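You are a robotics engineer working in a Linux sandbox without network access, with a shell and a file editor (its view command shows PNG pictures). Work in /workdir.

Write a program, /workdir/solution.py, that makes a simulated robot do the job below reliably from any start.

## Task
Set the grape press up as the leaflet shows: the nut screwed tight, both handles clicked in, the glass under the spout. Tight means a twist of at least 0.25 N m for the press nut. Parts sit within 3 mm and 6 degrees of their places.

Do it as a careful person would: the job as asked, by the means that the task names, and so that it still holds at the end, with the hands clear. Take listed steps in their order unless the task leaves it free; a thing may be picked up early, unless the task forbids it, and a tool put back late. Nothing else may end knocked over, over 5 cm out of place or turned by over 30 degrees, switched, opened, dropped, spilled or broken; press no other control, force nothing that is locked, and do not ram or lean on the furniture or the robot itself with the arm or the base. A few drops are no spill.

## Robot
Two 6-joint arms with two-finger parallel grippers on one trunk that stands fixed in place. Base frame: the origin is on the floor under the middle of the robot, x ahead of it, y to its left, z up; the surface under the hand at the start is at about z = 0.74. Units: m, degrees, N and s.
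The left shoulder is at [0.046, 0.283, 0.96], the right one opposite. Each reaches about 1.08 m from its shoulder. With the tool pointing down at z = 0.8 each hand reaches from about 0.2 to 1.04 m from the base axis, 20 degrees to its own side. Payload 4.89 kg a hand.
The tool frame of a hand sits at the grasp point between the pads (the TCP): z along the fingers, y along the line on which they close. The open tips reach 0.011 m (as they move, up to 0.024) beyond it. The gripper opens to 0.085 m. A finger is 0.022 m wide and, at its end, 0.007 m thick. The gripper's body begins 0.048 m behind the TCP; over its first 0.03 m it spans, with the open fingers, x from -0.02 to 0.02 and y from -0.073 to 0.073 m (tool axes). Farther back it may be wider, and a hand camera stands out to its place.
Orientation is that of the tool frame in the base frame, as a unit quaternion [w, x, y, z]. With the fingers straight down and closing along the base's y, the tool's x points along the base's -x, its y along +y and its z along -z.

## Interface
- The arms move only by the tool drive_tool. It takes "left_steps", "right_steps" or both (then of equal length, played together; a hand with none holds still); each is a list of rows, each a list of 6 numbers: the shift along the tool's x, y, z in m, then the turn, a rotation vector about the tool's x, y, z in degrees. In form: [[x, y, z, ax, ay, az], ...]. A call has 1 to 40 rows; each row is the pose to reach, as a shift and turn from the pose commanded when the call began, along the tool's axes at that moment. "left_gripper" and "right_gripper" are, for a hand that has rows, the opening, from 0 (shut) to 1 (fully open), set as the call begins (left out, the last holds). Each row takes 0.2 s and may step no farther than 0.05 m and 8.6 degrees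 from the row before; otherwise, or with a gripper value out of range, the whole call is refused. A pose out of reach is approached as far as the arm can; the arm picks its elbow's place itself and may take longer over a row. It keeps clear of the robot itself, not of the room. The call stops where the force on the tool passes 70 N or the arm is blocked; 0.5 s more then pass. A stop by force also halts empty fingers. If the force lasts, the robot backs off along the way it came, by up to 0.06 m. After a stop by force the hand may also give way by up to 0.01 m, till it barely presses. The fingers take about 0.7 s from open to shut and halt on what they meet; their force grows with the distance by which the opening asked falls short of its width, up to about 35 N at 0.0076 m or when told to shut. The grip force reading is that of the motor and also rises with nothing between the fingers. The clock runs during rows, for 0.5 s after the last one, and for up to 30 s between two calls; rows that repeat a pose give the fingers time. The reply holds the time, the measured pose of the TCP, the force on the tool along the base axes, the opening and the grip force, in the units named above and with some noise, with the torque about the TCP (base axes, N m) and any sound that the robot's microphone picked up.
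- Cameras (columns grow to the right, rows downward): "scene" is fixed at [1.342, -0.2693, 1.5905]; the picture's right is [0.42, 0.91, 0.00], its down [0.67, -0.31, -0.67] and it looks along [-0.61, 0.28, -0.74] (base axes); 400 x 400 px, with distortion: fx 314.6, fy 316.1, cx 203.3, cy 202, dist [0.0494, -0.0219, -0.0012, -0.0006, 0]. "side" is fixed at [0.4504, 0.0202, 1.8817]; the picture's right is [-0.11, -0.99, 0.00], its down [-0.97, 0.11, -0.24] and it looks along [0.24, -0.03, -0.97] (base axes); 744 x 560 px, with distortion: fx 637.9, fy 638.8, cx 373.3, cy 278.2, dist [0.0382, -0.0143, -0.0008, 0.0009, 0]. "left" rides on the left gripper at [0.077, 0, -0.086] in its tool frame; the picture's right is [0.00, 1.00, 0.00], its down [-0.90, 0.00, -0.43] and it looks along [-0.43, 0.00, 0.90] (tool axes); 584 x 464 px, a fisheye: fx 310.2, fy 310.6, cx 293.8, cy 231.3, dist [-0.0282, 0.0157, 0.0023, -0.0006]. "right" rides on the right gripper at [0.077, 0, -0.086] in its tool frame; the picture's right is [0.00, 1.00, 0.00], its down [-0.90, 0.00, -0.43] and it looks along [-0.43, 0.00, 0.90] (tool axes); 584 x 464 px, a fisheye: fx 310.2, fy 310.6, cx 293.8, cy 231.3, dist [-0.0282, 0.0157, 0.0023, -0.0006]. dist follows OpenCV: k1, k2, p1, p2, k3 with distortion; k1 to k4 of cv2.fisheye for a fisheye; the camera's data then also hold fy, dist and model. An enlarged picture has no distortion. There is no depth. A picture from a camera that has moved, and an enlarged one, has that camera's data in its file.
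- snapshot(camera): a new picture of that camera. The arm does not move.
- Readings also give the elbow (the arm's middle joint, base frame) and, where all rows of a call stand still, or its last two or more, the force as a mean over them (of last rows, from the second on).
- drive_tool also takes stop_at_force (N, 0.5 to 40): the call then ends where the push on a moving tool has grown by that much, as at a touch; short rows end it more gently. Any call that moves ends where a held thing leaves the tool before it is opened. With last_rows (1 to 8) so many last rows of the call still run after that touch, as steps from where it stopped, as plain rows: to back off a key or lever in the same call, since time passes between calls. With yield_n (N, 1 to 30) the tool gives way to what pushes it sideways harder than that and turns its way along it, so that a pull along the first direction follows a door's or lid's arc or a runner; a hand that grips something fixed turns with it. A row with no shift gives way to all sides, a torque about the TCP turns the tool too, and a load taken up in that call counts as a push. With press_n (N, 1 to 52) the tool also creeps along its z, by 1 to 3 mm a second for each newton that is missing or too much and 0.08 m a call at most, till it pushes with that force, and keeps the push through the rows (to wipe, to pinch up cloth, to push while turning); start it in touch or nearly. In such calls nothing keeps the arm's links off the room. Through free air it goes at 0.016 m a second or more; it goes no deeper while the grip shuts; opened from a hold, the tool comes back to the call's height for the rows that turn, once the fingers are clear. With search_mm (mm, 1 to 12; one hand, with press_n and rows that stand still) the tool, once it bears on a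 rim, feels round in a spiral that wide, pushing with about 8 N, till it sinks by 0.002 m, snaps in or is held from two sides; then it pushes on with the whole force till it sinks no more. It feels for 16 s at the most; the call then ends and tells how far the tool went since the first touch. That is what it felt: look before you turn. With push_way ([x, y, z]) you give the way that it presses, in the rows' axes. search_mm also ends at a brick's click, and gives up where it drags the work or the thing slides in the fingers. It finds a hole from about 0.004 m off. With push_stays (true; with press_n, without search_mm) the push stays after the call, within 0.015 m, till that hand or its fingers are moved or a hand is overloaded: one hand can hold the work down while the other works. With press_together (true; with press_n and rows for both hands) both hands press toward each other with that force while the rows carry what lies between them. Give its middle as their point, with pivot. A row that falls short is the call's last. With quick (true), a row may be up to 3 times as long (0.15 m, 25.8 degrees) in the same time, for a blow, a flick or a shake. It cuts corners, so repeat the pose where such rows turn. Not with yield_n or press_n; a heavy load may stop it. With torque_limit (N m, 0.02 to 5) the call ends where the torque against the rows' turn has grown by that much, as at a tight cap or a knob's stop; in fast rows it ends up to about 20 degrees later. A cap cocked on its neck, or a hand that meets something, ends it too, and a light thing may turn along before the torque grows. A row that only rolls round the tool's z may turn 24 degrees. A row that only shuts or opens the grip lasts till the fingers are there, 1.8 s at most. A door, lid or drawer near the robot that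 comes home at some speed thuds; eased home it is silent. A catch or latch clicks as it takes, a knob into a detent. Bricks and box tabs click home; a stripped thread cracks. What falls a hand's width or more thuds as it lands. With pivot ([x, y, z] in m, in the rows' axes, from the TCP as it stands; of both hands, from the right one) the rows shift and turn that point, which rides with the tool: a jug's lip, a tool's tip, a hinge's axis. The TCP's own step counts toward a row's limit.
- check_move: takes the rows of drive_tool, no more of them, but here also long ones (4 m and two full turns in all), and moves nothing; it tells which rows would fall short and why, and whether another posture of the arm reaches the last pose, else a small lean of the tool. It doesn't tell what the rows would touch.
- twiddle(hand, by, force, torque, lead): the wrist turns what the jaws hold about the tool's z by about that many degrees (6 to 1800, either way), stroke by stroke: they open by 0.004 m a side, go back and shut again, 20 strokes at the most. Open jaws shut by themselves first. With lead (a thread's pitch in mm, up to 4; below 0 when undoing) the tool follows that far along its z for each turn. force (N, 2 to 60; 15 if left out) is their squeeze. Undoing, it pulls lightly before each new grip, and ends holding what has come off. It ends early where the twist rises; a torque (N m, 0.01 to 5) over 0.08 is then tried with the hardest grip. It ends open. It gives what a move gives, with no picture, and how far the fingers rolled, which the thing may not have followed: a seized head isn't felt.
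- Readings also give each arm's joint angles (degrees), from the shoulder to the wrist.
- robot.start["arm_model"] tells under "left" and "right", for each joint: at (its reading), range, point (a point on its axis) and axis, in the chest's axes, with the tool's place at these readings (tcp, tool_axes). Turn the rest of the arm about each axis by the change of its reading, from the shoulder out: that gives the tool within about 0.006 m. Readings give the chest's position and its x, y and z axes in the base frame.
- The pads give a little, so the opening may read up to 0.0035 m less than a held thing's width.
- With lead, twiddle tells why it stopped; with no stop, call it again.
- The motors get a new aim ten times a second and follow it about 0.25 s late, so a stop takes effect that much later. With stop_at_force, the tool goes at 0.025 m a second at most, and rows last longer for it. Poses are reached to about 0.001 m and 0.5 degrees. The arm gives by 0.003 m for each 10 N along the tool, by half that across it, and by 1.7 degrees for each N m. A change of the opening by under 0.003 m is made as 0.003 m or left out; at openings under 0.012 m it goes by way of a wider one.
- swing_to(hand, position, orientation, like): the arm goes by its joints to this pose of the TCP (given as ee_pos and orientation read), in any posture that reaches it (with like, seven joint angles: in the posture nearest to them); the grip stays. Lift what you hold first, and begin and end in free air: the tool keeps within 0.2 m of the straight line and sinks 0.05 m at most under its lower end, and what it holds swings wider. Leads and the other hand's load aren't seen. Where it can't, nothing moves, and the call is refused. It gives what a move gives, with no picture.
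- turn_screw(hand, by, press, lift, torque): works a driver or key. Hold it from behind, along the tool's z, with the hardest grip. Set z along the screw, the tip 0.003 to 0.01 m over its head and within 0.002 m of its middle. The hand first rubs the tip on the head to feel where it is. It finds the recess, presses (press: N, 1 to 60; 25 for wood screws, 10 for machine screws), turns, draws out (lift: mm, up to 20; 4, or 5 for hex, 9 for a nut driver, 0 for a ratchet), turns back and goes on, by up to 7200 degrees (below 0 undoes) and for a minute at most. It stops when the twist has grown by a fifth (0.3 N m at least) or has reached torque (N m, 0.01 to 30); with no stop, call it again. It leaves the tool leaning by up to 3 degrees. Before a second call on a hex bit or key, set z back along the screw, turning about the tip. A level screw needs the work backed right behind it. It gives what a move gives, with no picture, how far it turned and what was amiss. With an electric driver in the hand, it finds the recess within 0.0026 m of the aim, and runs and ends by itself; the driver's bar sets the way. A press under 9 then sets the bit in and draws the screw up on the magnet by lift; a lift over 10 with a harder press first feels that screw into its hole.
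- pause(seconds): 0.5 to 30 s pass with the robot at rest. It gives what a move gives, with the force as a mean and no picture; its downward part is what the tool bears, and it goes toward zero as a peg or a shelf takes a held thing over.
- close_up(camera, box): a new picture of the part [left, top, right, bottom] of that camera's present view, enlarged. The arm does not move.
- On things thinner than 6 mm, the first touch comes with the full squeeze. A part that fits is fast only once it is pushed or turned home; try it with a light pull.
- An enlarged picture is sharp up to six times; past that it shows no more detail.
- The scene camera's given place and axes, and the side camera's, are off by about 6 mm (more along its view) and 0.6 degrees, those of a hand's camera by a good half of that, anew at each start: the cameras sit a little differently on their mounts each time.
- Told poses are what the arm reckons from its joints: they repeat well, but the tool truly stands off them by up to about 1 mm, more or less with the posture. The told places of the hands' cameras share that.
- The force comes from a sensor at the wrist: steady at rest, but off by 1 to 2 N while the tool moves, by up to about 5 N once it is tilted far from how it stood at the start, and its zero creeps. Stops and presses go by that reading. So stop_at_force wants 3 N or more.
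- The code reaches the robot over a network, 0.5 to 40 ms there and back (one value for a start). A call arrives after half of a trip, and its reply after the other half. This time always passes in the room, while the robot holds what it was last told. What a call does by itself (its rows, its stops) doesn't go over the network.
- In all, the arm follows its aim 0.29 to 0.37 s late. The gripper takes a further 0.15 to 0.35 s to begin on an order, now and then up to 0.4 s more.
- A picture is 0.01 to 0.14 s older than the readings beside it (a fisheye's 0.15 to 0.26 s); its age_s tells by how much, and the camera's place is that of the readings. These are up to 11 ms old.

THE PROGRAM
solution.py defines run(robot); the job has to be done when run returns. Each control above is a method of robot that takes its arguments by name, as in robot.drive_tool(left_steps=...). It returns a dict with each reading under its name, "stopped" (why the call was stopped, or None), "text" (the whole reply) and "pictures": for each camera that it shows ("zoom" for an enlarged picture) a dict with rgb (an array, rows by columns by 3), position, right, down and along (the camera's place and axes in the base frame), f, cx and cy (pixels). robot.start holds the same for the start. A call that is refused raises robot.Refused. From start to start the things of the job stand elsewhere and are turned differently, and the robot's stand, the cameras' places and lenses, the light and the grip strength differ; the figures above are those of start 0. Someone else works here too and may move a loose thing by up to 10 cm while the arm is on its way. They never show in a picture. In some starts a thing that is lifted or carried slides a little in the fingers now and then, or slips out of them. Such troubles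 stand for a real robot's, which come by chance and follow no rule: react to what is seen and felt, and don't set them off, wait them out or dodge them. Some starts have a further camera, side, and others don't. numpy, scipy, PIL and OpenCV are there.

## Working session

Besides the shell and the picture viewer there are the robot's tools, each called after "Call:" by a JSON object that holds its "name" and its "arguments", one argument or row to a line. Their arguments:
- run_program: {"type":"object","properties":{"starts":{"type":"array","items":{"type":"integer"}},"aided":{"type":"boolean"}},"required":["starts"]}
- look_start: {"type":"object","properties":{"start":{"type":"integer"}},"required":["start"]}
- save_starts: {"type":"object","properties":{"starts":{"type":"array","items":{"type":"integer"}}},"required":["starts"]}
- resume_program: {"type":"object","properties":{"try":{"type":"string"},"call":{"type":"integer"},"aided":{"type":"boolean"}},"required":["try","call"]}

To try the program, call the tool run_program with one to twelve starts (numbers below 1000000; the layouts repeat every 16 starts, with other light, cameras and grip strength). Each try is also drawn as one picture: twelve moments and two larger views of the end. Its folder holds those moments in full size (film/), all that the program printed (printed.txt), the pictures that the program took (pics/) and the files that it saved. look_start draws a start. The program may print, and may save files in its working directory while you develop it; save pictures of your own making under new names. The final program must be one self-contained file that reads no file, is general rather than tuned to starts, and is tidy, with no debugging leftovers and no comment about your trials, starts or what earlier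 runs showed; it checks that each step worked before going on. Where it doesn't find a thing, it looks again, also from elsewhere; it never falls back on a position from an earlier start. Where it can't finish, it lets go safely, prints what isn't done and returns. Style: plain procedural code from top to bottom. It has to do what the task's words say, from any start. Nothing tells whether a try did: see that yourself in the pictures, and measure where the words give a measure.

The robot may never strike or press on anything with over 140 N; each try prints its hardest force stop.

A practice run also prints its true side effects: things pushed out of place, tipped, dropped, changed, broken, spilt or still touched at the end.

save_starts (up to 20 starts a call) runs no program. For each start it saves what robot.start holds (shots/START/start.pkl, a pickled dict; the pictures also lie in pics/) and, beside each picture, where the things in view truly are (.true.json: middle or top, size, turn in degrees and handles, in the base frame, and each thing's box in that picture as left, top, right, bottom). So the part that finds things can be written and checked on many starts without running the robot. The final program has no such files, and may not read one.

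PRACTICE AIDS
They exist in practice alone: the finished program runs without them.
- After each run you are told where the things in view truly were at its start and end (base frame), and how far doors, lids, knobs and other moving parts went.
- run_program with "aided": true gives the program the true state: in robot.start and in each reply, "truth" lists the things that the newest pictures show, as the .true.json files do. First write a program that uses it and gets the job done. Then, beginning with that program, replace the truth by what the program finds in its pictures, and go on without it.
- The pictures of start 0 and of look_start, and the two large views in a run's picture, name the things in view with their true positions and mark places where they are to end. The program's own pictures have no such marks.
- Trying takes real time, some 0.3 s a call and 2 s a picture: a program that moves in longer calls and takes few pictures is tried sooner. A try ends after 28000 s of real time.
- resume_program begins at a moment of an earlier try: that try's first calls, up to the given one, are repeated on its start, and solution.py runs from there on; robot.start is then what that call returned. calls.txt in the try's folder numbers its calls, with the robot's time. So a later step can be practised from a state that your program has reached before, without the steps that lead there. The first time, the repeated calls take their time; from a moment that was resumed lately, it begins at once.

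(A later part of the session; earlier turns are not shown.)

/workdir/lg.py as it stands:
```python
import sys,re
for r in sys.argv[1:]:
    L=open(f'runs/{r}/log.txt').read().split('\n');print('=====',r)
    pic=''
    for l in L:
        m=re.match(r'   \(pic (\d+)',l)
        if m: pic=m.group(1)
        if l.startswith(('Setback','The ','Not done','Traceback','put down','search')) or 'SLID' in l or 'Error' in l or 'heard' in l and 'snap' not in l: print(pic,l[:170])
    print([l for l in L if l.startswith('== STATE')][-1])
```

```bash
cd /workdir && python lg.py 019_start22 | cut -c1-150; grep -n "SITS\|touch\|^Setback" runs/019_start22/log.txt | head -70 | cut -c1-100
```

```text
===== 019_start22
70 in hand [-0.0 -0.2 -0.0 0.0 0.7 0.3] 0.66 [-1.8 -0.2 1.4 0.2 -0.4 0.5] 0.85 1.3 SLID
73 search -2.0
79 The notched block isn't in its place.
79 The notched block isn't in its place.
79 Setback: the notched block has to be set again
107    [275 drive_tool: stopped in row 6 (left hand): the held thing left the tool | ['heard: thud']]
107 Setback: the notched block has slipped out of the fingers
117 Setback: there is no way to hold the notched block
123 Setback: there is no way to hold the notched block
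129 Setback: there is no way to hold the notched block
135 Setback: there is no way to hold the notched block
141 Setback: there is no way to hold the notched block
147 Setback: there is no way to hold the notched block
155 in hand [-0.0 0.4 -0.0 0.1 -0.6 -0.3] 0.54 [-1.5 0.5 -0.7 0.2 0.3 -0.5] 0.6 2.2 [-0.7 1.0 1.0 0.2 4.2 -1.1] 0.8 3.9 SLID
157 in hand [0.0 0.0 0.0 0.0 0.1 0.1] 0.78 [-0.3 -0.1 1.5 0.1 1.0 0.1] 0.9 1.5 SLID
158 search 4.7
159 in hand [0.0 -0.1 0.0 -0.0 -0.6 0.2] 0.66 [-0.0 -0.2 0.9 -0.0 -0.0 0.2] 0.69 1.0 [-0.3 0.1 -2.6 -0.0 -3.5 -0.1] 0.88 4.2 SLID
162 search 3.7
163 in hand [0.1 0.0 0.0 0.0 -0.3 -0.1] 0.59 [0.2 0.1 -0.9 -0.0 -2.1 -0.1] 0.75 1.8 SLID
165 in hand [-0.0 -0.0 0.0 -0.0 0.0 -0.0] 0.67 [-1.3 0.0 0.6 -0.1 -1.2 -0.0] 0.72 1.4 [-0.4 -0.1 -3.7 -0.1 -5.7 0.1] 0.86 6.7 SLID
166 search 0.1
172 The notched block isn't in its place.
172 Setback: the notched block has to be set again
181 The notched block isn't in its place.
181 The notched block isn't in its place.
187 The half round board isn't in its place.
375 Setback: no loose half round board is to be seen
583 Setback: no loose half round board is to be seen
791 Setback: no loose half round board is to be seen
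791 Not done: the half round board isn't in its place.
791 Not done: the notched block isn't in its place.
791 Not done: the notched block isn't in its place.
791 Not done: the notched block isn't in its place.
791 Not done: the notched block isn't in its place.
791 Not done: the thrust plate isn't in its place.
791 Not done: the nut isn't in its place.
791 Not done: the handle isn't in its place.
791 Not done: the handle isn't in its place.
791 Not done: the glass isn't in its place.
== STATE setback12 call 1722 t 2846.1 real 2144 cpu 503
69:touch 1.3 [ 0.1 -0.2  1.3]
74:SITS grate [-0.4  0.  -0.4] 2.5
92:touch -0.5 [-0.3  2.3 -0.2]
97:SITS half round board [1.1 0.6 0.1] 0.5
115:touch 0.3 [0.7 0.5 1.2]
121:SITS half round board [ 0.8  1.3 -0.7] 0.2
122:SITS half round board [ 0.6  0.4 -0.4] 0.4
145:touch -0.8 [-1.5 -0.4  3.5]
150:SITS notched block [-0.3  1.3 -0.2] 1.6
168:touch 3.1 [-0.5  0.3  0.8]
169:   [188 drive_tool:  | ['the right tool went since the first touch: [-0.0008, 0.003, -0.0049]']]
176:SITS notched block [-3.6 -0.2 -0.2] 1.4
177:SITS notched block [-3.6 -1.8 -0.2] 1.3
185:SITS notched block [-3.5 -0.1 -0.2] 1.5
186:SITS notched block [-3.5 -1.7 -0.3] 1.0
189:Setback: the notched block has to be set again
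200:SITS half round board [-0.7 -0.7 -0.2] 0.3
201:SITS half round board [ 0.7 -0.7  0. ] 2.0
206:SITS grate [-0.7  0.3 -0.2] 0.5
223:touch 0.1 [-0.4  0.4  1. ]
228:SITS notched block [-0.5 -0.4 -0.3] 1.2
246:touch -0.4 [0.5 1.1 0.7]
252:SITS notched block [-0.4 -0.7  0.2] 0.5
253:SITS notched block [ 0.6 -0.9  0.4] 0.8
264:Setback: the notched block has slipped out of the fingers
286:Setback: there is no way to hold the notched block
303:Setback: there is no way to hold the notched block
320:Setback: there is no way to hold the notched block
337:Setback: there is no way to hold the notched block
354:Setback: there is no way to hold the notched block
371:Setback: there is no way to hold the notched block
399:touch 5.4 [-0.3  1.4  0.3]
400:   [401 drive_tool:  | ['the left tool went since the first touch: [0.0029, 0.0001, -0.0005]']]
410:touch 5.2 [-0.1  0.6  1.4]
411:   [412 drive_tool:  | ['the left tool went since the first touch: [-0.0008, 0.0027, -0.0012]']]
421:touch 3.5 [-0.1  0.8  1.2]
422:   [423 drive_tool:  | ['the left tool went since the first touch: [0.0008, 0.0015, -0.0031]']]
428:SITS notched block [-2.2  1.6  5.3] 0.9
435:SITS notched block [-1.6  1.5  5.7] 0.5
437:Setback: the notched block has to be set again
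448:SITS notched block [ 3.4 -0.1  0.4] 0.9
456:SITS notched block [ 3.4 -0.3  0.1] 1.1
464:SITS half round board [-1.9 -0.7  0.1] 0.5
472:SITS half round board [-1.8 -0.6 -0. ] 0.6
478:SITS grate [-0.9  0.1  0.1] 0.1
665:Setback: no loose half round board is to be seen
875:Setback: no loose half round board is to be seen
1085:Setback: no loose half round board is to be seen
```

```bash
cd /workdir && awk '/STATE open5 /{f=1} f{print} /Setback: the nut isn/{if(f)exit}' runs/019_start18/log.txt | grep -v "^stroke" | cut -c1-170; grep "^stroke" runs/019_start18/log.txt | sed -n '1p;2p;20p'
```

```text
== STATE open5 call 271 t 592.4 real 475 cpu 62
   (pic 103 call 273 t=596) 
   (pic 104 call 275 t=601) 
refit thrust plate [542.9 392.7 752.4] yaw 4.7 tilt 0.3 0.63 [0.59 0.67]
holds left 6 6
plan 6 0.52 0.0 [[-1.0, 0.0, 0.0, 0.0], [0.0, 1.0, 0.0, 0.0], [0.0, 0.0, -1.0, 0.033]]
   (pic 105 call 277 t=604) 
before taking [0.0 0.2 -0.2 0.2 0.2 -0.0] 0.68
grip 0.0319 0.1 24.2 [-1.   0.5  0.5]
   [281 drive_tool: stopped in row 11 (left hand): the held thing left the tool | ['heard: thud']]
Setback: the thrust plate has slipped out of the fingers
== STATE setback2 call 281 t 615.0 real 488 cpu 64
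   (pic 106 call 283 t=617) 
   (pic 107 call 285 t=619) 
   (pic 108 call 287 t=621) 
   (pic 109 call 289 t=623) 
found thrust plate [559.2 314.  752.1] yaw 2.1 tilt 0.2 0.7
   (pic 110 call 291 t=627) 
   (pic 111 call 293 t=631) 
refit thrust plate [559.9 314.  751.8] yaw 1.9 tilt 0.1 0.71 [0.71 0.71]
holds left 6 6
plan 6 0.53 0.0 [[-1.0, 0.0, 0.0, 0.0], [0.0, 1.0, 0.0, 0.0], [0.0, 0.0, -1.0, 0.033]]
   (pic 112 call 295 t=636) 
before taking [0.0 0.2 0.0 0.1 -0.1 0.1] 0.66
grip 0.0315 -0.2 23.7 [-1.1 -0.3  2.3]
   [298 drive_tool: stopped in row 8 (left hand): the held thing left the tool | []]
Setback: the thrust plate has slipped out of the fingers
== STATE setback3 call 298 t 643.6 real 508 cpu 68
   (pic 113 call 300 t=646) 
   (pic 114 call 302 t=648) 
   (pic 115 call 304 t=650) 
   (pic 116 call 306 t=652) 
found thrust plate [558.5 313.4 751.4] yaw 0.4 tilt 0.1 0.67
   (pic 117 call 308 t=656) 
   (pic 118 call 310 t=660) 
refit thrust plate [558.6 313.6 752.4] yaw 1.3 tilt 0.3 0.7 [0.68 0.72]
holds left 6 6
plan 6 0.53 0.0 [[-1.0, 0.0, 0.0, 0.0], [0.0, 1.0, 0.0, 0.0], [0.0, 0.0, -1.0, 0.033]]
   (pic 119 call 312 t=666) 
before taking [0.0 0.0 0.0 -0.0 -0.0 0.1] 0.07
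Setback: the thrust plate has moved
== STATE setback4 call 312 t 665.6 real 525 cpu 71
   (pic 120 call 314 t=668) 
   (pic 121 call 316 t=670) 
   (pic 122 call 318 t=672) 
   (pic 123 call 320 t=674) 
found thrust plate [631.8 373.6 751.3] yaw 1.9 tilt 0.4 0.71
   (pic 124 call 322 t=678) 
   (pic 125 call 324 t=682) 
refit thrust plate [632.  373.2 752. ] yaw 1.7 tilt 0.1 0.68 [0.64 0.71]
holds left 6 6
plan 6 0.52 0.0 [[-1.0, 0.0, 0.0, 0.0], [0.0, 1.0, 0.0, 0.0], [0.0, 0.0, -1.0, 0.033]]
   (pic 126 call 326 t=687) 
before taking [0.3 0.2 -0.0 0.1 -0.0 -1.3] 0.69
grip 0.0319 -0.0 23.7 [0.2 0.3 0.2]
   (pic 127 call 331 t=700) TRUE held off (tool axes) [-0.8 -0.4  0.7] tilt 0 (thought 0)
in hand [-0.1 -0.0 0.0 -0.0 0.4 0.1] 0.52 [-0.6 -0.0 0.8 0.0 0.1 -0.0] 0.55 0.2 [-0.6 -0.0 0.8 0.0 0.1 -0.0] 0.55 0.2 [-0.6 -0.0 0.8 0.0 0.1 -0.0] 0.55 0.2
   (pic 128 call 332 t=700) TRUE held off (tool axes) [-0.4  0.6  0.6] tilt 0 (thought 1)
press [-0.0 0.1 0.1 0.0 0.0 -0.0] [0.73]
   (pic 129 call 334 t=702) TRUE held off (tool axes) [-0.8  0.   0.2] tilt 0 (thought 0)
in hand [-0.1 -0.0 0.0 -0.0 0.1 0.4] 0.56 [-0.5 -0.0 0.7 0.0 -0.3 0.2] 0.59 0.3 [-0.6 -0.0 0.7 0.0 -0.3 0.2] 0.59 0.3 [-0.6 0.0 0.7 0.0 -0.3 0.1] 0.59 0.3
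   (pic 130 call 335 t=702) TRUE held off (tool axes) [-0.8  0.1  0.2] tilt 0 (thought 0)
press [0.0 0.1 -0.2 0.0 0.0 -0.0] [0.7]
touch 1.0 [-0.4 -0.1 -1.5]
   (pic 131 call 342 t=721) 
   (pic 132 call 344 t=725) 
press [0.0 -0.2 0.0 -0.1 -0.0 0.1] [0.67 0.62]
refit thrust plate [611.8  52.3 923.9] yaw -21.7 tilt 0.3 0.69 [0.67 0.69]
SITS thrust plate [ 0.3 -0.3  0.4] 0.2
== STATE open4 call 344 t 725.0 real 566 cpu 75
   (pic 133 call 347 t=734) 
   (pic 134 call 349 t=738) 
refit nut [ 798.4 -326.1  752.7] yaw 24.6 tilt 0.1 0.7 [0.67 0.7 ]
holds right 6 6
plan 6 0.44 0.0 [[-1.0, 0.0, 0.0, 0.0], [0.0, 1.0, 0.0, 0.0], [0.0, 0.0, -1.0, 0.03]]
   (pic 135 call 351 t=743) 
before taking [-0.1 0.0 -0.1 0.0 0.0 0.0] 0.79
grip 0.0304 -0.0 23.7 [-0.4 -1.7  0.3]
   [355 drive_tool: stopped in row 9 (right hand): the held thing left the tool | ['heard: thud']]
Setback: the nut has slipped out of the fingers
== STATE setback5 call 355 t 753.0 real 581 cpu 76
   (pic 136 call 357 t=755) 
   (pic 137 call 359 t=757) 
   (pic 138 call 361 t=759) 
   (pic 139 call 363 t=761) 
found nut [ 748.  -213.3  750.9] yaw 12.0 tilt 1.7 0.59
   (pic 140 call 365 t=766) 
   (pic 141 call 367 t=770) 
refit nut [ 748.  -213.7  750.4] yaw 12.0 tilt 0.6 0.55 [0.52 0.55]
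holds right 6 6
plan 6 0.47 0.0 [[-1.0, 0.0, 0.0, 0.0], [0.0, 1.0, 0.0, 0.0], [0.0, 0.0, -1.0, 0.03]]
   (pic 142 call 369 t=774) 
before taking [0.1 0.0 -0.1 0.2 -0.0 0.0] 0.68
grip 0.0304 -0.0 23.4 [-0.3 -1.2  0.1]
   (pic 143 call 374 t=786) TRUE held off (tool axes) [-1.3 -0.3 -1.1] tilt 180 (thought 0)
in hand [-0.0 -0.0 -0.0 -0.0 0.3 -0.2] 0.68 [0.1 -0.0 -0.2 -0.1 0.4 -0.1] 0.66 0.2 [0.1 -0.0 -0.2 -0.1 0.5 -0.1] 0.66 0.2 [0.1 -0.0 -0.2 -0.1 0.5 -0.1] 0.66 0.2
   (pic 144 call 375 t=786) TRUE held off (tool axes) [-1.2 -0.2 -1.1] tilt 180 (thought 0)
press [-0.6 0.2 0.3 -0.0 0.0 -0.2] [0.73]
   (pic 145 call 377 t=788) TRUE held off (tool axes) [-0.3 -0.4 -1.9] tilt 180 (thought 0)
in hand [-0.0 -0.1 -0.0 -0.0 0.1 0.1] 0.67 [0.1 -0.1 -0.2 -0.0 0.2 0.1] 0.67 0.1 [0.1 -0.1 -0.2 -0.0 0.2 0.1] 0.67 0.2 [0.1 -0.1 -0.2 -0.0 0.2 0.1] 0.67 0.2
   (pic 146 call 378 t=788) TRUE held off (tool axes) [-0.3 -0.3 -1.9] tilt 180 (thought 0)
press [0.4 -0.1 -0.2 0.0 0.0 -0.0] [0.74]
touch -4.2 [ 0.2 -1.6 -2.6]
   (pic 147 call 384 t=801) 
   (pic 148 call 386 t=804) 
press [-0.1 0.3 0.2 0.0 0.0 -0.2] [0.67 0.61]
refit nut [611.5  52.5 942. ] yaw -2.0 tilt 0.1 0.52 [0.52 0.53]
SITS nut [ 0.2 -0.2 -1.2] 0.1
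== STATE open4x call 386 t 804.5 real 620 cpu 80
   (pic 149 call 580 t=1354) 
   (pic 150 call 582 t=1358) 
press [0.3 0.2 -0.0 0.0 -0.1 0.1] [0.65 0.63]
refit nut [610.7  52.7 941.8] yaw -2.3 tilt 0.2 0.59 [0.58 0.59]
SITS nut [-0.6 -0.2 -1.4] 0.3
Setback: the nut isn't tight
stroke 0.0304 32 [ -0.6   0.1 203.7] yaw 179.1 tilt 0.2 [ 0.29 -0.12  0.05] [-0.9 -2.   3.4]
stroke 0.0304 32 [ -0.6   0.1 203.7] yaw -0.8 tilt 0.2 [0.24 0.06 0.02] [-0.6 -2.6  3.2]
stroke 0.0304 32 [ -0.6   0.1 203.7] yaw -0.9 tilt 0.2 [0.09 0.04 0.03] [ 0.6 -1.3  2.8]
```

```bash
cd /workdir && grep -B6 "held thing left" runs/019_start18/log.txt | grep -v "(pic" | cut -c1-120 | head -0; for c in 175 281 355; do sed -n "$((c-2)),$((c+1))p" runs/019_start18/calls.txt | cut -c1-150; done; sed -n "273,276p" runs/019_start22/calls.txt | cut -c1-150; awk '/STATE open7 /{f=1} f{print} /Setback: the thrust plate has moved/{if(f)exit}' runs/019_start18/log.txt | cut -c1-170 | tail -48
```

```text
173 387.1 s drive_tool
174 389.4 s drive_tool
175 391.7 s drive_tool
176 394.2 s drive_tool
279 609.7 s drive_tool
280 612.0 s drive_tool
281 615.0 s drive_tool
282 616.9 s drive_tool
353 748.4 s drive_tool
354 750.6 s drive_tool
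355 753.0 s drive_tool
356 754.9 s drive_tool
273 565.3 s drive_tool
274 567.5 s drive_tool
275 569.6 s drive_tool
276 571.8 s drive_tool
   (pic 101 call 269 t=589) 
   (pic 102 call 271 t=592) 
press [-0.1 0.1 -0.1 0.0 -0.0 -0.0] [0.67 0.69]
refit notched block [611.3  79.7 914.8] yaw -0.3 tilt 0.7 0.74 [0.72 0.74]
refit notched block [611.   25.7 915.1] yaw 0.1 tilt 1.8 0.78 [0.73 0.81]
SITS notched block [-0.3  0.2  0.6] 0.7
SITS notched block [-0.2  0.2  0.9] 1.8
== STATE open5 call 271 t 592.4 real 475 cpu 62
   (pic 103 call 273 t=596) 
   (pic 104 call 275 t=601) 
refit thrust plate [542.9 392.7 752.4] yaw 4.7 tilt 0.3 0.63 [0.59 0.67]
holds left 6 6
plan 6 0.52 0.0 [[-1.0, 0.0, 0.0, 0.0], [0.0, 1.0, 0.0, 0.0], [0.0, 0.0, -1.0, 0.033]]
   (pic 105 call 277 t=604) 
before taking [0.0 0.2 -0.2 0.2 0.2 -0.0] 0.68
grip 0.0319 0.1 24.2 [-1.   0.5  0.5]
   [281 drive_tool: stopped in row 11 (left hand): the held thing left the tool | ['heard: thud']]
Setback: the thrust plate has slipped out of the fingers
== STATE setback2 call 281 t 615.0 real 488 cpu 64
   (pic 106 call 283 t=617) 
   (pic 107 call 285 t=619) 
   (pic 108 call 287 t=621) 
   (pic 109 call 289 t=623) 
found thrust plate [559.2 314.  752.1] yaw 2.1 tilt 0.2 0.7
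   (pic 110 call 291 t=627) 
   (pic 111 call 293 t=631) 
refit thrust plate [559.9 314.  751.8] yaw 1.9 tilt 0.1 0.71 [0.71 0.71]
holds left 6 6
plan 6 0.53 0.0 [[-1.0, 0.0, 0.0, 0.0], [0.0, 1.0, 0.0, 0.0], [0.0, 0.0, -1.0, 0.033]]
   (pic 112 call 295 t=636) 
before taking [0.0 0.2 0.0 0.1 -0.1 0.1] 0.66
grip 0.0315 -0.2 23.7 [-1.1 -0.3  2.3]
   [298 drive_tool: stopped in row 8 (left hand): the held thing left the tool | []]
Setback: the thrust plate has slipped out of the fingers
== STATE setback3 call 298 t 643.6 real 508 cpu 68
   (pic 113 call 300 t=646) 
   (pic 114 call 302 t=648) 
   (pic 115 call 304 t=650) 
   (pic 116 call 306 t=652) 
found thrust plate [558.5 313.4 751.4] yaw 0.4 tilt 0.1 0.67
   (pic 117 call 308 t=656) 
   (pic 118 call 310 t=660) 
refit thrust plate [558.6 313.6 752.4] yaw 1.3 tilt 0.3 0.7 [0.68 0.72]
holds left 6 6
plan 6 0.53 0.0 [[-1.0, 0.0, 0.0, 0.0], [0.0, 1.0, 0.0, 0.0], [0.0, 0.0, -1.0, 0.033]]
   (pic 119 call 312 t=666) 
before taking [0.0 0.0 0.0 -0.0 -0.0 0.1] 0.07
Setback: the thrust plate has moved
```

```bash
cd /workdir && ls && wc -l src/*
```

```text
ba.py
build.py
c1.py
c2.pkl
c2.py
c3.py
cal.pkl
cal0.pkl
chk.py
d1.py
d2.py
d3.py
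d4.py
d5.py
d6.py
d7.py
d8.py
d9.py
dev.py
ed.py
found0.pkl
found1.pkl
found10.pkl
found11.pkl
found12.pkl
found13.pkl
found14.pkl
found15.pkl
found2.pkl
found3.pkl
found4.pkl
found5.pkl
found6.pkl
found7.pkl
found8.pkl
found9.pkl
h1.py
held.py
lg.py
lst.py
m1.pkl
m1.py
m2.py
m3.py
m4.pkl
m4.py
m5.py
meas.py
mont.py
o1.txt
o2.txt
off.py
pfit.py
pics
pv.py
rec.py
runs
shots
solution.py
src
src_ctx2
src_ctx3
src_ctx4
start0
t1.py
t2.py
t3.py
tri.py
v
x_base.py
x_dev.py
x_rec.py
x_s1.py
x_s2.py
x_s3.py
   90 src/10_head.py
  124 src/20_mesh.py
   64 src/30_parts.py
   59 src/35_kinds.py
  163 src/40_fit.py
  175 src/45_search.py
  243 src/50_arm.py
  242 src/60_find.py
  250 src/70_hold.py
  287 src/80_steps.py
 1697 total
```

```bash
cd /workdir && cat src/10_head.py src/20_mesh.py src/30_parts.py src/35_kinds.py
```

```text
"""Set up the grape press as its leaflet shows.

Every part is known as a small mesh. Its pose is found by matching the mesh's edges with enlarged
pictures of the hand cameras, which are first calibrated on the press itself. Lengths are in metres,
except in the part drawings, which are in millimetres. A pose is a 4 x 4 matrix.
"""
from functools import cache
from itertools import product

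import cv2
import numpy as np
from scipy.spatial.transform import Rotation

MM = 0.001
X, Y, UP = np.eye(3)


class Record:
    """A bundle of named values."""

    def __init__(self, **values):
        vars(self).update(values)


def changed(record, **values):
    return Record(**{**vars(record), **values})


# ---------------------------------------------------------------- poses

def turn(vector):
    """The rotation matrix of a rotation vector in degrees."""
    return Rotation.from_rotvec(np.array(vector, float), degrees=True).as_matrix()


def turn_vector(matrix):
    return Rotation.from_matrix(matrix).as_rotvec(degrees=True)


def frame(place=(0, 0, 0), axes=None):
    pose = np.eye(4)
    pose[:3, 3] = place
    if axes is not None:
        pose[:3, :3] = axes
    return pose


def shift(x=0.0, y=0.0, z=0.0):
    return frame((x, y, z))


def spin(x=0.0, y=0.0, z=0.0):
    return frame(axes=turn((x, y, z)))


def inverse(pose):
    return frame(-pose[:3, :3].T @ pose[:3, 3], pose[:3, :3].T)


def apply(pose, points):
    return np.asarray(points) @ pose[:3, :3].T + pose[:3, 3]


def unit(vector):
    return vector / np.maximum(np.linalg.norm(vector, axis=-1, keepdims=True), 1e-12)


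def angle_between(a, b):
    return float(np.degrees(np.arccos(np.clip(unit(a) @ unit(b), -1, 1))))


def heading(vector):
    return float(np.degrees(np.arctan2(vector[1], vector[0])))


def swing(a, b):
    """The smallest rotation that takes direction a to direction b."""
    return turn(unit(np.cross(a, b)) * angle_between(a, b))


def nudged(pose, step):
    """The pose shifted by step[:3] and turned about its own origin by step[3:] (radians)."""
    return frame(pose[:3, 3] + step[:3], turn(np.degrees(step[3:])) @ pose[:3, :3])


def difference(pose, start):
    """The step that nudges start into pose."""
    return np.r_[pose[:3, 3] - start[:3, 3], np.radians(turn_vector(pose[:3, :3] @ start[:3, :3].T))]


# ---------------------------------------------------------------- meshes

def make_bulk(corners, pose, bore=None):
    """The box round these corners; with a bore, the upright ring round them."""
    low, high = corners.min(0), corners.max(0)
    return Record(pose=pose @ frame((low + high) / 2), half=(high - low) / 2, bore=bore)


def prism(outline, low, high, pose=np.eye(4)):
    """A counter-clockwise outline drawn out along z."""
    n = len(outline)
    corners = np.array([(x, y, z) for z in (low, high) for x, y in outline]) * MM
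    faces = [list(range(n))[::-1], list(range(n, 2 * n))]
    faces += [[i, (i + 1) % n, (i + 1) % n + n, i + n] for i in range(n)]
    return apply(pose, corners), faces, make_bulk(corners, pose)


def cuboid(x0, x1, y0, y1, z0, z1, pose=np.eye(4)):
    (x0, x1), (y0, y1) = sorted((x0, x1)), sorted((y0, y1))
    return prism([(x0, y0), (x1, y0), (x1, y1), (x0, y1)], z0, z1, pose)


def strut(start, end, width, depth, pose=np.eye(4)):
    """A bar between two points (y, z), width wide along x."""
    along = np.r_[0, np.subtract(end, start)]
    axes = frame(np.r_[0, start] * MM, spin(x=np.degrees(np.arctan2(-along[1], along[2])))[:3, :3])
    return cuboid(-width / 2, width / 2, -depth / 2, depth / 2, 0, np.linalg.norm(along), pose @ axes)


def lathe(profile, x=0.0, y=0.0, sides=24):
    """A counter-clockwise loop of (radius, height) turned about an upright axis."""
    angles = np.arange(sides) * 2 * np.pi / sides
    corners = np.array([(x + r * np.cos(a), y + r * np.sin(a), z) for r, z in profile for a in angles]) * MM
    faces = []
    for i in range(len(profile)):
        j = (i + 1) % len(profile)
        if profile[i][0] or profile[j][0]:
            faces += [[i * sides + k, i * sides + (k + 1) % sides, j * sides + (k + 1) % sides, j * sides + k]
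                      for k in range(sides)]
    return corners, faces, make_bulk(corners, np.eye(4), min(r for r, _ in profile) * MM)


def tube(inner, outer, low, high, x=0.0, y=0.0, sides=24):
    return lathe([(inner, low), (outer, low), (outer, high), (inner, high)], x, y, sides)


def skin_points(ends, triangles, area):
    """Points a few millimetres apart along the edges and over the faces."""
    spacing = max(4 * MM, np.sqrt(area.sum() / 6000))
    lines = [np.linspace(a, b, int(np.linalg.norm(b - a) / spacing) + 2) for a, b in ends]
    chance = np.random.default_rng(0)
    which = chance.choice(len(area), int(area.sum() / spacing ** 2), p=area / area.sum())
    faces = (chance.dirichlet((1, 1, 1), len(which))[:, :, None] * triangles[which]).sum(1)
    points = np.concatenate(lines + [faces])
    return points[np.unique(np.round(points / spacing * 1.5), axis=0, return_index=True)[1]]


def mesh(*solids, clear=False):
    """The edges (with the normals of their two faces), triangles, skin and bulks of some solids."""
    ends, normals, triangles = [], [], []
    for corners, faces, _ in solids:
        beside = {}
        for face in faces:
            loop = corners[face]
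            after = np.roll(loop, -1, 0)
            normal = unit(np.cross(loop, after).sum(0))
            for a, b in zip(face, face[1:] + face[:1]):
                beside.setdefault((min(a, b), max(a, b)), []).append(normal)
            if len(face) == 4:
                triangles += [loop[[0, 1, 2]], loop[[0, 2, 3]]]
            else:
                triangles += [np.array([loop.mean(0), a, b]) for a, b in zip(loop, after)]
        for pair, both in beside.items():
            if len(both) == 2:
                ends.append(corners[list(pair)])
                normals.append(both)
    ends, normals, triangles = np.array(ends), np.array(normals), np.array(triangles)
    area = np.linalg.norm(np.cross(triangles[:, 1] - triangles[:, 0], triangles[:, 2] - triangles[:, 0]), axis=1) / 2
    crease = (normals[:, 0] * normals[:, 1]).sum(1) < 0.6
    corners = np.unique(ends.reshape(-1, 3), axis=0)
    middle = (corners.min(0) + corners.max(0)) / 2
    return Record(ends=ends, normals=normals, crease=crease, triangles=triangles[area > 1e-9], clear=clear,
                  corners=corners, middle=middle, radius=np.linalg.norm(corners - middle, axis=1).max(),
                  skin=np.concatenate([corners, skin_points(ends[crease], triangles, area)]),
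                  bulks=[bulk for _, _, bulk in solids])


def joined(things):
    """One mesh, for matching only, of several things at their poses."""
    return Record(ends=np.concatenate([apply(thing.pose, thing.model.ends) for thing in things]),
                  normals=np.concatenate([thing.model.normals @ thing.pose[:3, :3].T for thing in things]),
                  triangles=np.concatenate([apply(thing.pose, thing.model.triangles) for thing in things]),
                  crease=np.concatenate([thing.model.crease for thing in things]), clear=False)


def centre_of(thing):
    return apply(thing.pose, thing.model.middle)


def depth_outside(bulk, points):
    """The distance from a bulk of points given in its frame; below zero inside it."""
    beyond = np.abs(points) - bulk.half
    if bulk.bore is not None:
        radius = np.hypot(points[:, 0], points[:, 1])
        beyond[:, 0] = np.maximum(radius - bulk.half[0], bulk.bore - radius if bulk.bore else -1)
        beyond[:, 1] = -1
    outside = np.maximum(beyond, 0)
    return np.sqrt(np.einsum("ij,ij->i", outside, outside)) + np.minimum(np.maximum.reduce(beyond.T), 0)


def clearance(points, things, limit):
    """How near the points come to the things, told up to limit."""
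    low, high = points.min(0) - limit, points.max(0) + limit
    for thing in things:
        centre = apply(thing.pose, thing.model.middle)
        if np.linalg.norm(centre - np.clip(centre, low, high)) > thing.model.radius:
            continue
        local = apply(inverse(thing.pose), points)
        local = local[((local > thing.model.corners.min(0) - limit) & (local < thing.model.corners.max(0) + limit)).all(1)]
        for bulk in thing.model.bulks if len(local) else ():
            limit = min(limit, depth_outside(bulk, apply(inverse(bulk.pose), local)).min())
    return limit


# ---------------------------------------------------------------- drawings

TABLE_HEIGHT = 0.74
BOARD_HEIGHT = 0.012
ALONG_Y = frame(axes=[[1, 0, 0], [0, 0, -1], [0, 1, 0]])
ALONG_X = frame(axes=[[0, 0, 1], [1, 0, 0], [0, 1, 0]])
BOTH = (1, -1)

BASE = cuboid(-100, 170, -95, 95, 0, 14)
TRAY = lathe([(0, 75.5), (86.9, 75.5), (86.9, 92), (82.8, 92), (82.8, 78.3), (0, 78.3)], sides=48)
SPOUT = prism([(-17.8, 74.6), (17.8, 74.6), (17.8, 92), (15.1, 92), (15.1, 78.3), (-15.1, 78.3), (-15.1, 92),
               (-17.8, 92)], 86, 111.7, ALONG_X)
POSTS = [cuboid(x, x + 3.8, 10.7 * side, 17.8 * side, 78, 96) for x in (86.6, 94.6) for side in BOTH]
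RIBS = [cuboid(48 * side, 58 * side, -2.9, 2.9, 120, 145.8) for side in BOTH]
SPINDLE = lathe([(0, 120), (5.95, 120), (5.95, 221), (4.3, 225.7), (0, 225.7)], sides=16)
GRAPES = tube(0, 59, 78, 120)
BASKET = tube(58, 66, 78, 146, sides=48)
STAVES = [cuboid(58.1, 65.7, -6.4, 6.4, 78, 145.8, spin(z=15 * k)) for k in range(24)]
HOOPS = [tube(65.9, 66.5, low, low + 11.5, sides=48) for low in (88.3, 124.4)]

TABLE = mesh(cuboid(-2000, 2000, -2000, 2000, -200, 0))
PRESS = mesh(BASE, TRAY, SPOUT, SPINDLE, GRAPES, BASKET, *RIBS, *POSTS, tube(0, 80, 14, 76))
FINE_PRESS = mesh(TRAY, SPOUT, SPINDLE, GRAPES, *RIBS, *POSTS, *STAVES, *HOOPS)
BOARD = mesh(cuboid(-145, 145, -130, 130, 0, 12))
LEAFLET = mesh(prism([(0, 3), (3.5, 1), (144, 266), (141, 268)], -210, 210, ALONG_Y))
PRESS_TOP = mesh(TRAY, BASKET)
LEAFLET_TOP = mesh(prism([(18, 37), (21.5, 35), (144, 266), (141, 268)], -210, 210, ALONG_Y))
STAND = mesh(tube(4.7, 13, 0, 16))
HOLDER = mesh(*[cuboid(2.2 * side, 10.2 * side, -18, 18, 0, 12) for side in BOTH])

GRATE = mesh(cuboid(-1.3, 1.3, -14, 14, 0, 20), cuboid(-2, 2, -8.5, 8.5, 20, 38))
HALF_BOARD = mesh(prism([(56.3 * np.cos(a), 56.3 * np.sin(a)) for a in np.linspace(0.076, np.pi - 0.076, 17)]
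                        + [(-9, 4.3), (-4.9, 8.2), (4.9, 8.2), (9, 4.3)], 0, 12),
                  cuboid(-39.5, 39.5, 18.2, 35.3, 12, 28))
BLOCK = mesh(prism([(-48, -9), (-37, -9), (-37, -3.2), (-16.5, -3.2), (-16.5, -9), (16.5, -9), (16.5, -3.2),
                    (37, -3.2), (37, -9), (48, -9), (48, 9), (-48, 9)], -9, 9, ALONG_Y))
PLATE = mesh(tube(7, 40, 0, 6, sides=32), tube(7, 16, 6, 20))
NUT = mesh(tube(6.4, 15.1, 0, 24), *[cuboid(14.5 * side, 40 * side, -4.7, 4.7, 7, 19) for side in BOTH],
           *[lathe([(4.5, 4), (9.5, 4), (9.5, 22), (6, 22), (4.5, 20)], 48 * side) for side in BOTH])
HANDLE = mesh(lathe([(0, -28), (2.8, -28), (4, -25.3), (4, -14), (8, -14), (8, -10), (6.6, -5.7), (9.5, 4), (9.5, 20),
                     (5, 26), (0, 26)]))
GLASS = mesh(lathe([(0, 0), (23, 0), (27, 52), (25, 52), (21, 5), (0, 5)], sides=32), clear=True)


def tip_reach(opening):
    """How far the finger tips stand beyond the TCP at this opening."""
    return np.sqrt(0.0575 ** 2 - (opening / 2 - 0.0057) ** 2) - 0.033


@cache
def gripper(opening):
    """The hand with its camera in the tool's frame, for an opening in whole millimetres."""
    gap, tip = opening / 2, tip_reach(opening * MM) / MM
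    fingers = []
    for side in (np.eye(4), spin(z=180)):
        fingers += [cuboid(-11, 11, gap, gap + 7.5, tip - 37.5, tip, side),
                    cuboid(-8, 8, gap + 7, gap + 13, tip - 40, tip - 6, side),
                    cuboid(-14, 14, gap + 2, gap + 32, tip - 52, tip - 38, side),
                    strut((gap + 25, tip - 46), (58, -78), 28, 20, side),
                    strut((gap + 7.5, tip - 42), (13, -80), 39, 12, side)]
    hand = mesh(*fingers, cuboid(-19.5, 19.5, -42, 42, -100, -48), tube(0, 38, -200, -98, sides=12),
                cuboid(-55, -30, -18, 18, -122, -82), cuboid(64, 101, -17, 17, -116, -78), cuboid(30, 80, -8, 8, -128, -100))
    hand.screens = mesh(*fingers).triangles
    return hand
# ---------------------------------------------------------------- kinds of things

def make_grips(point, closing, approach, width, bites, pitches, slides=(0,), cost=0):
    """Ways to hold a part round a point (mm). The fingers' foremost corners go a bite beyond that point,
    are pitched about the closing direction, and may slide along the part."""
    grips = []
    along = np.cross(closing, approach)
    for bite, pitch, slide, side in product(bites, pitches, slides, BOTH):
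        way, slope = turn(closing * pitch) @ approach, np.radians(max(abs(pitch), 0.01))
        chord = (min(bite / np.tan(slope), 22 / np.cos(slope) - bite * np.tan(slope)) - bite * np.tan(slope)) / 2
        tips = (point + (slide + np.sign(pitch) * (11 * np.cos(slope) - chord)) * along
                + (bite - 11 * np.sin(slope)) * approach)
        axes = np.array([np.cross(side * closing, way), side * closing, way]).T
        grips.append(Record(pose=frame(tips * MM - way * tip_reach(width * MM), axes), width=width * MM,
                            cost=cost + abs(pitch) / 25 + abs(slide) / 16 + (max(bites) - bite) / 8))
    return grips


def make_kind(name, model, count=1, rests=((0, 0, 0, 360),), leans=(), twins=(), least=0.5, ways=1, grips=(), perches=()):
    """A sort of thing. A rest is a way of lying: turns about x and y, and the range of headings to try.
    Twins are turns after which it looks much the same; in so many ways about its z it is the same.
    It may be put down in its first rest or on one of its perches."""
    return Record(name=name, model=model, count=count, leans=leans, twins=twins, least=least, grips=grips,
                  rests=[(turn((x, y, 0)), first, last) for x, y, first, last in rests],
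                  perches=[turn((x, y, 0)) for x, y in (rests[0][:2], *perches)],
                  alike=[spin(z=360 * k / ways) for k in range(ways)])


ANY_HEADING = ((0, 0, 0, 1),)
HALF_CIRCLE = ((0, 0, 0, 180),)
ON_ITS_SIDE = ((0, 90, 0, 360),)
PRESS_KIND = make_kind("press", PRESS, least=0.3)
LEAFLET_KIND = make_kind("leaflet", LEAFLET, 1, ((0, 0, -30, 30),), least=0.2)
BOARD_KIND = make_kind("parts board", BOARD, 2, HALF_CIRCLE, least=0.25)
STAND_KIND = make_kind("stand", STAND, 2, ANY_HEADING)
HOLDER_KIND = make_kind("grate's holder", HOLDER, 1, HALF_CIRCLE, least=0.45)
GRATE_KIND = make_kind("grate", GRATE, 1, ON_ITS_SIDE, (10,), least=0.42, ways=2,
                       grips=make_grips((0, 0, 31), Y, -UP, 18, (7,), (0, 10, 20, 30))
                       + make_grips((2, 0, 30), Y, -X, 18, (2.8,), (-30, -45), cost=2))
HALF_KIND = make_kind("half round board", HALF_BOARD, 2, leans=(10, 20),
                      grips=make_grips((0, 26.75, 22), Y, -UP, 18, (4, 7), (0, 15, -15, 25, -25, 35, -35),
                                       (0, 10, -10, 20, -20)))
BLOCK_KIND = make_kind("notched block", BLOCK, 4, HALF_CIRCLE, (10,), [spin(x=90 * k) for k in (1, 2, 3)], ways=2,
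                       grips=make_grips((0, 0, 4), Y, -UP, 18, (4, 9), (0, 15, 25, 35, 45), (0, -10, -20, -30))
                       + make_grips((0, 9, 0), UP, -Y, 18, (8, 12, 16), (35, 45, -35, -45), cost=2)
                       + make_grips((0, 0, -9), Y, UP, 18, (8, 12, 16), (35, 45), cost=2),
                       perches=((0, 90), (0, -90)))
PLATE_KIND = make_kind("thrust plate", PLATE, 1, ANY_HEADING, (9, 17), least=0.45, ways=18,
                       grips=make_grips((0, 0, 14), Y, -UP, 32, (5,), (0, 15, 30)))
NUT_KIND = make_kind("nut", NUT, 1, HALF_CIRCLE, (12, 25), ways=2,
                     grips=make_grips((0, 0, 14), Y, -UP, 30.4, (8,), (0, 12, 24)))
HANDLE_KIND = make_kind("handle", HANDLE, 2, ON_ITS_SIDE, (18,), [spin(x=180)], least=0.42, ways=24,
                        grips=make_grips((0, 0, 12), Y, -X, 19, (6.5,), (-30, -45, -60), cost=-1)
                        + make_grips((0, 0, 12), Y, -UP, 19, (8,), (0, 20))
                        + make_grips((0, 0, 12), Y, -X, 19, (6.5,), (0, 20), cost=2))
GLASS_KIND = make_kind("glass", GLASS, 1, ANY_HEADING, (12, 25), least=0.38, ways=18,
                       grips=make_grips((0, 0, 44), Y, -UP, 53, (14,), (0, 15, 30, 45)))
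PART_KINDS = (GRATE_KIND, HALF_KIND, BLOCK_KIND, PLATE_KIND, NUT_KIND, HANDLE_KIND, GLASS_KIND)
SEARCH_ORDER = (HALF_KIND, PLATE_KIND, NUT_KIND, STAND_KIND, BLOCK_KIND, HOLDER_KIND, HANDLE_KIND, GLASS_KIND, GRATE_KIND)
```

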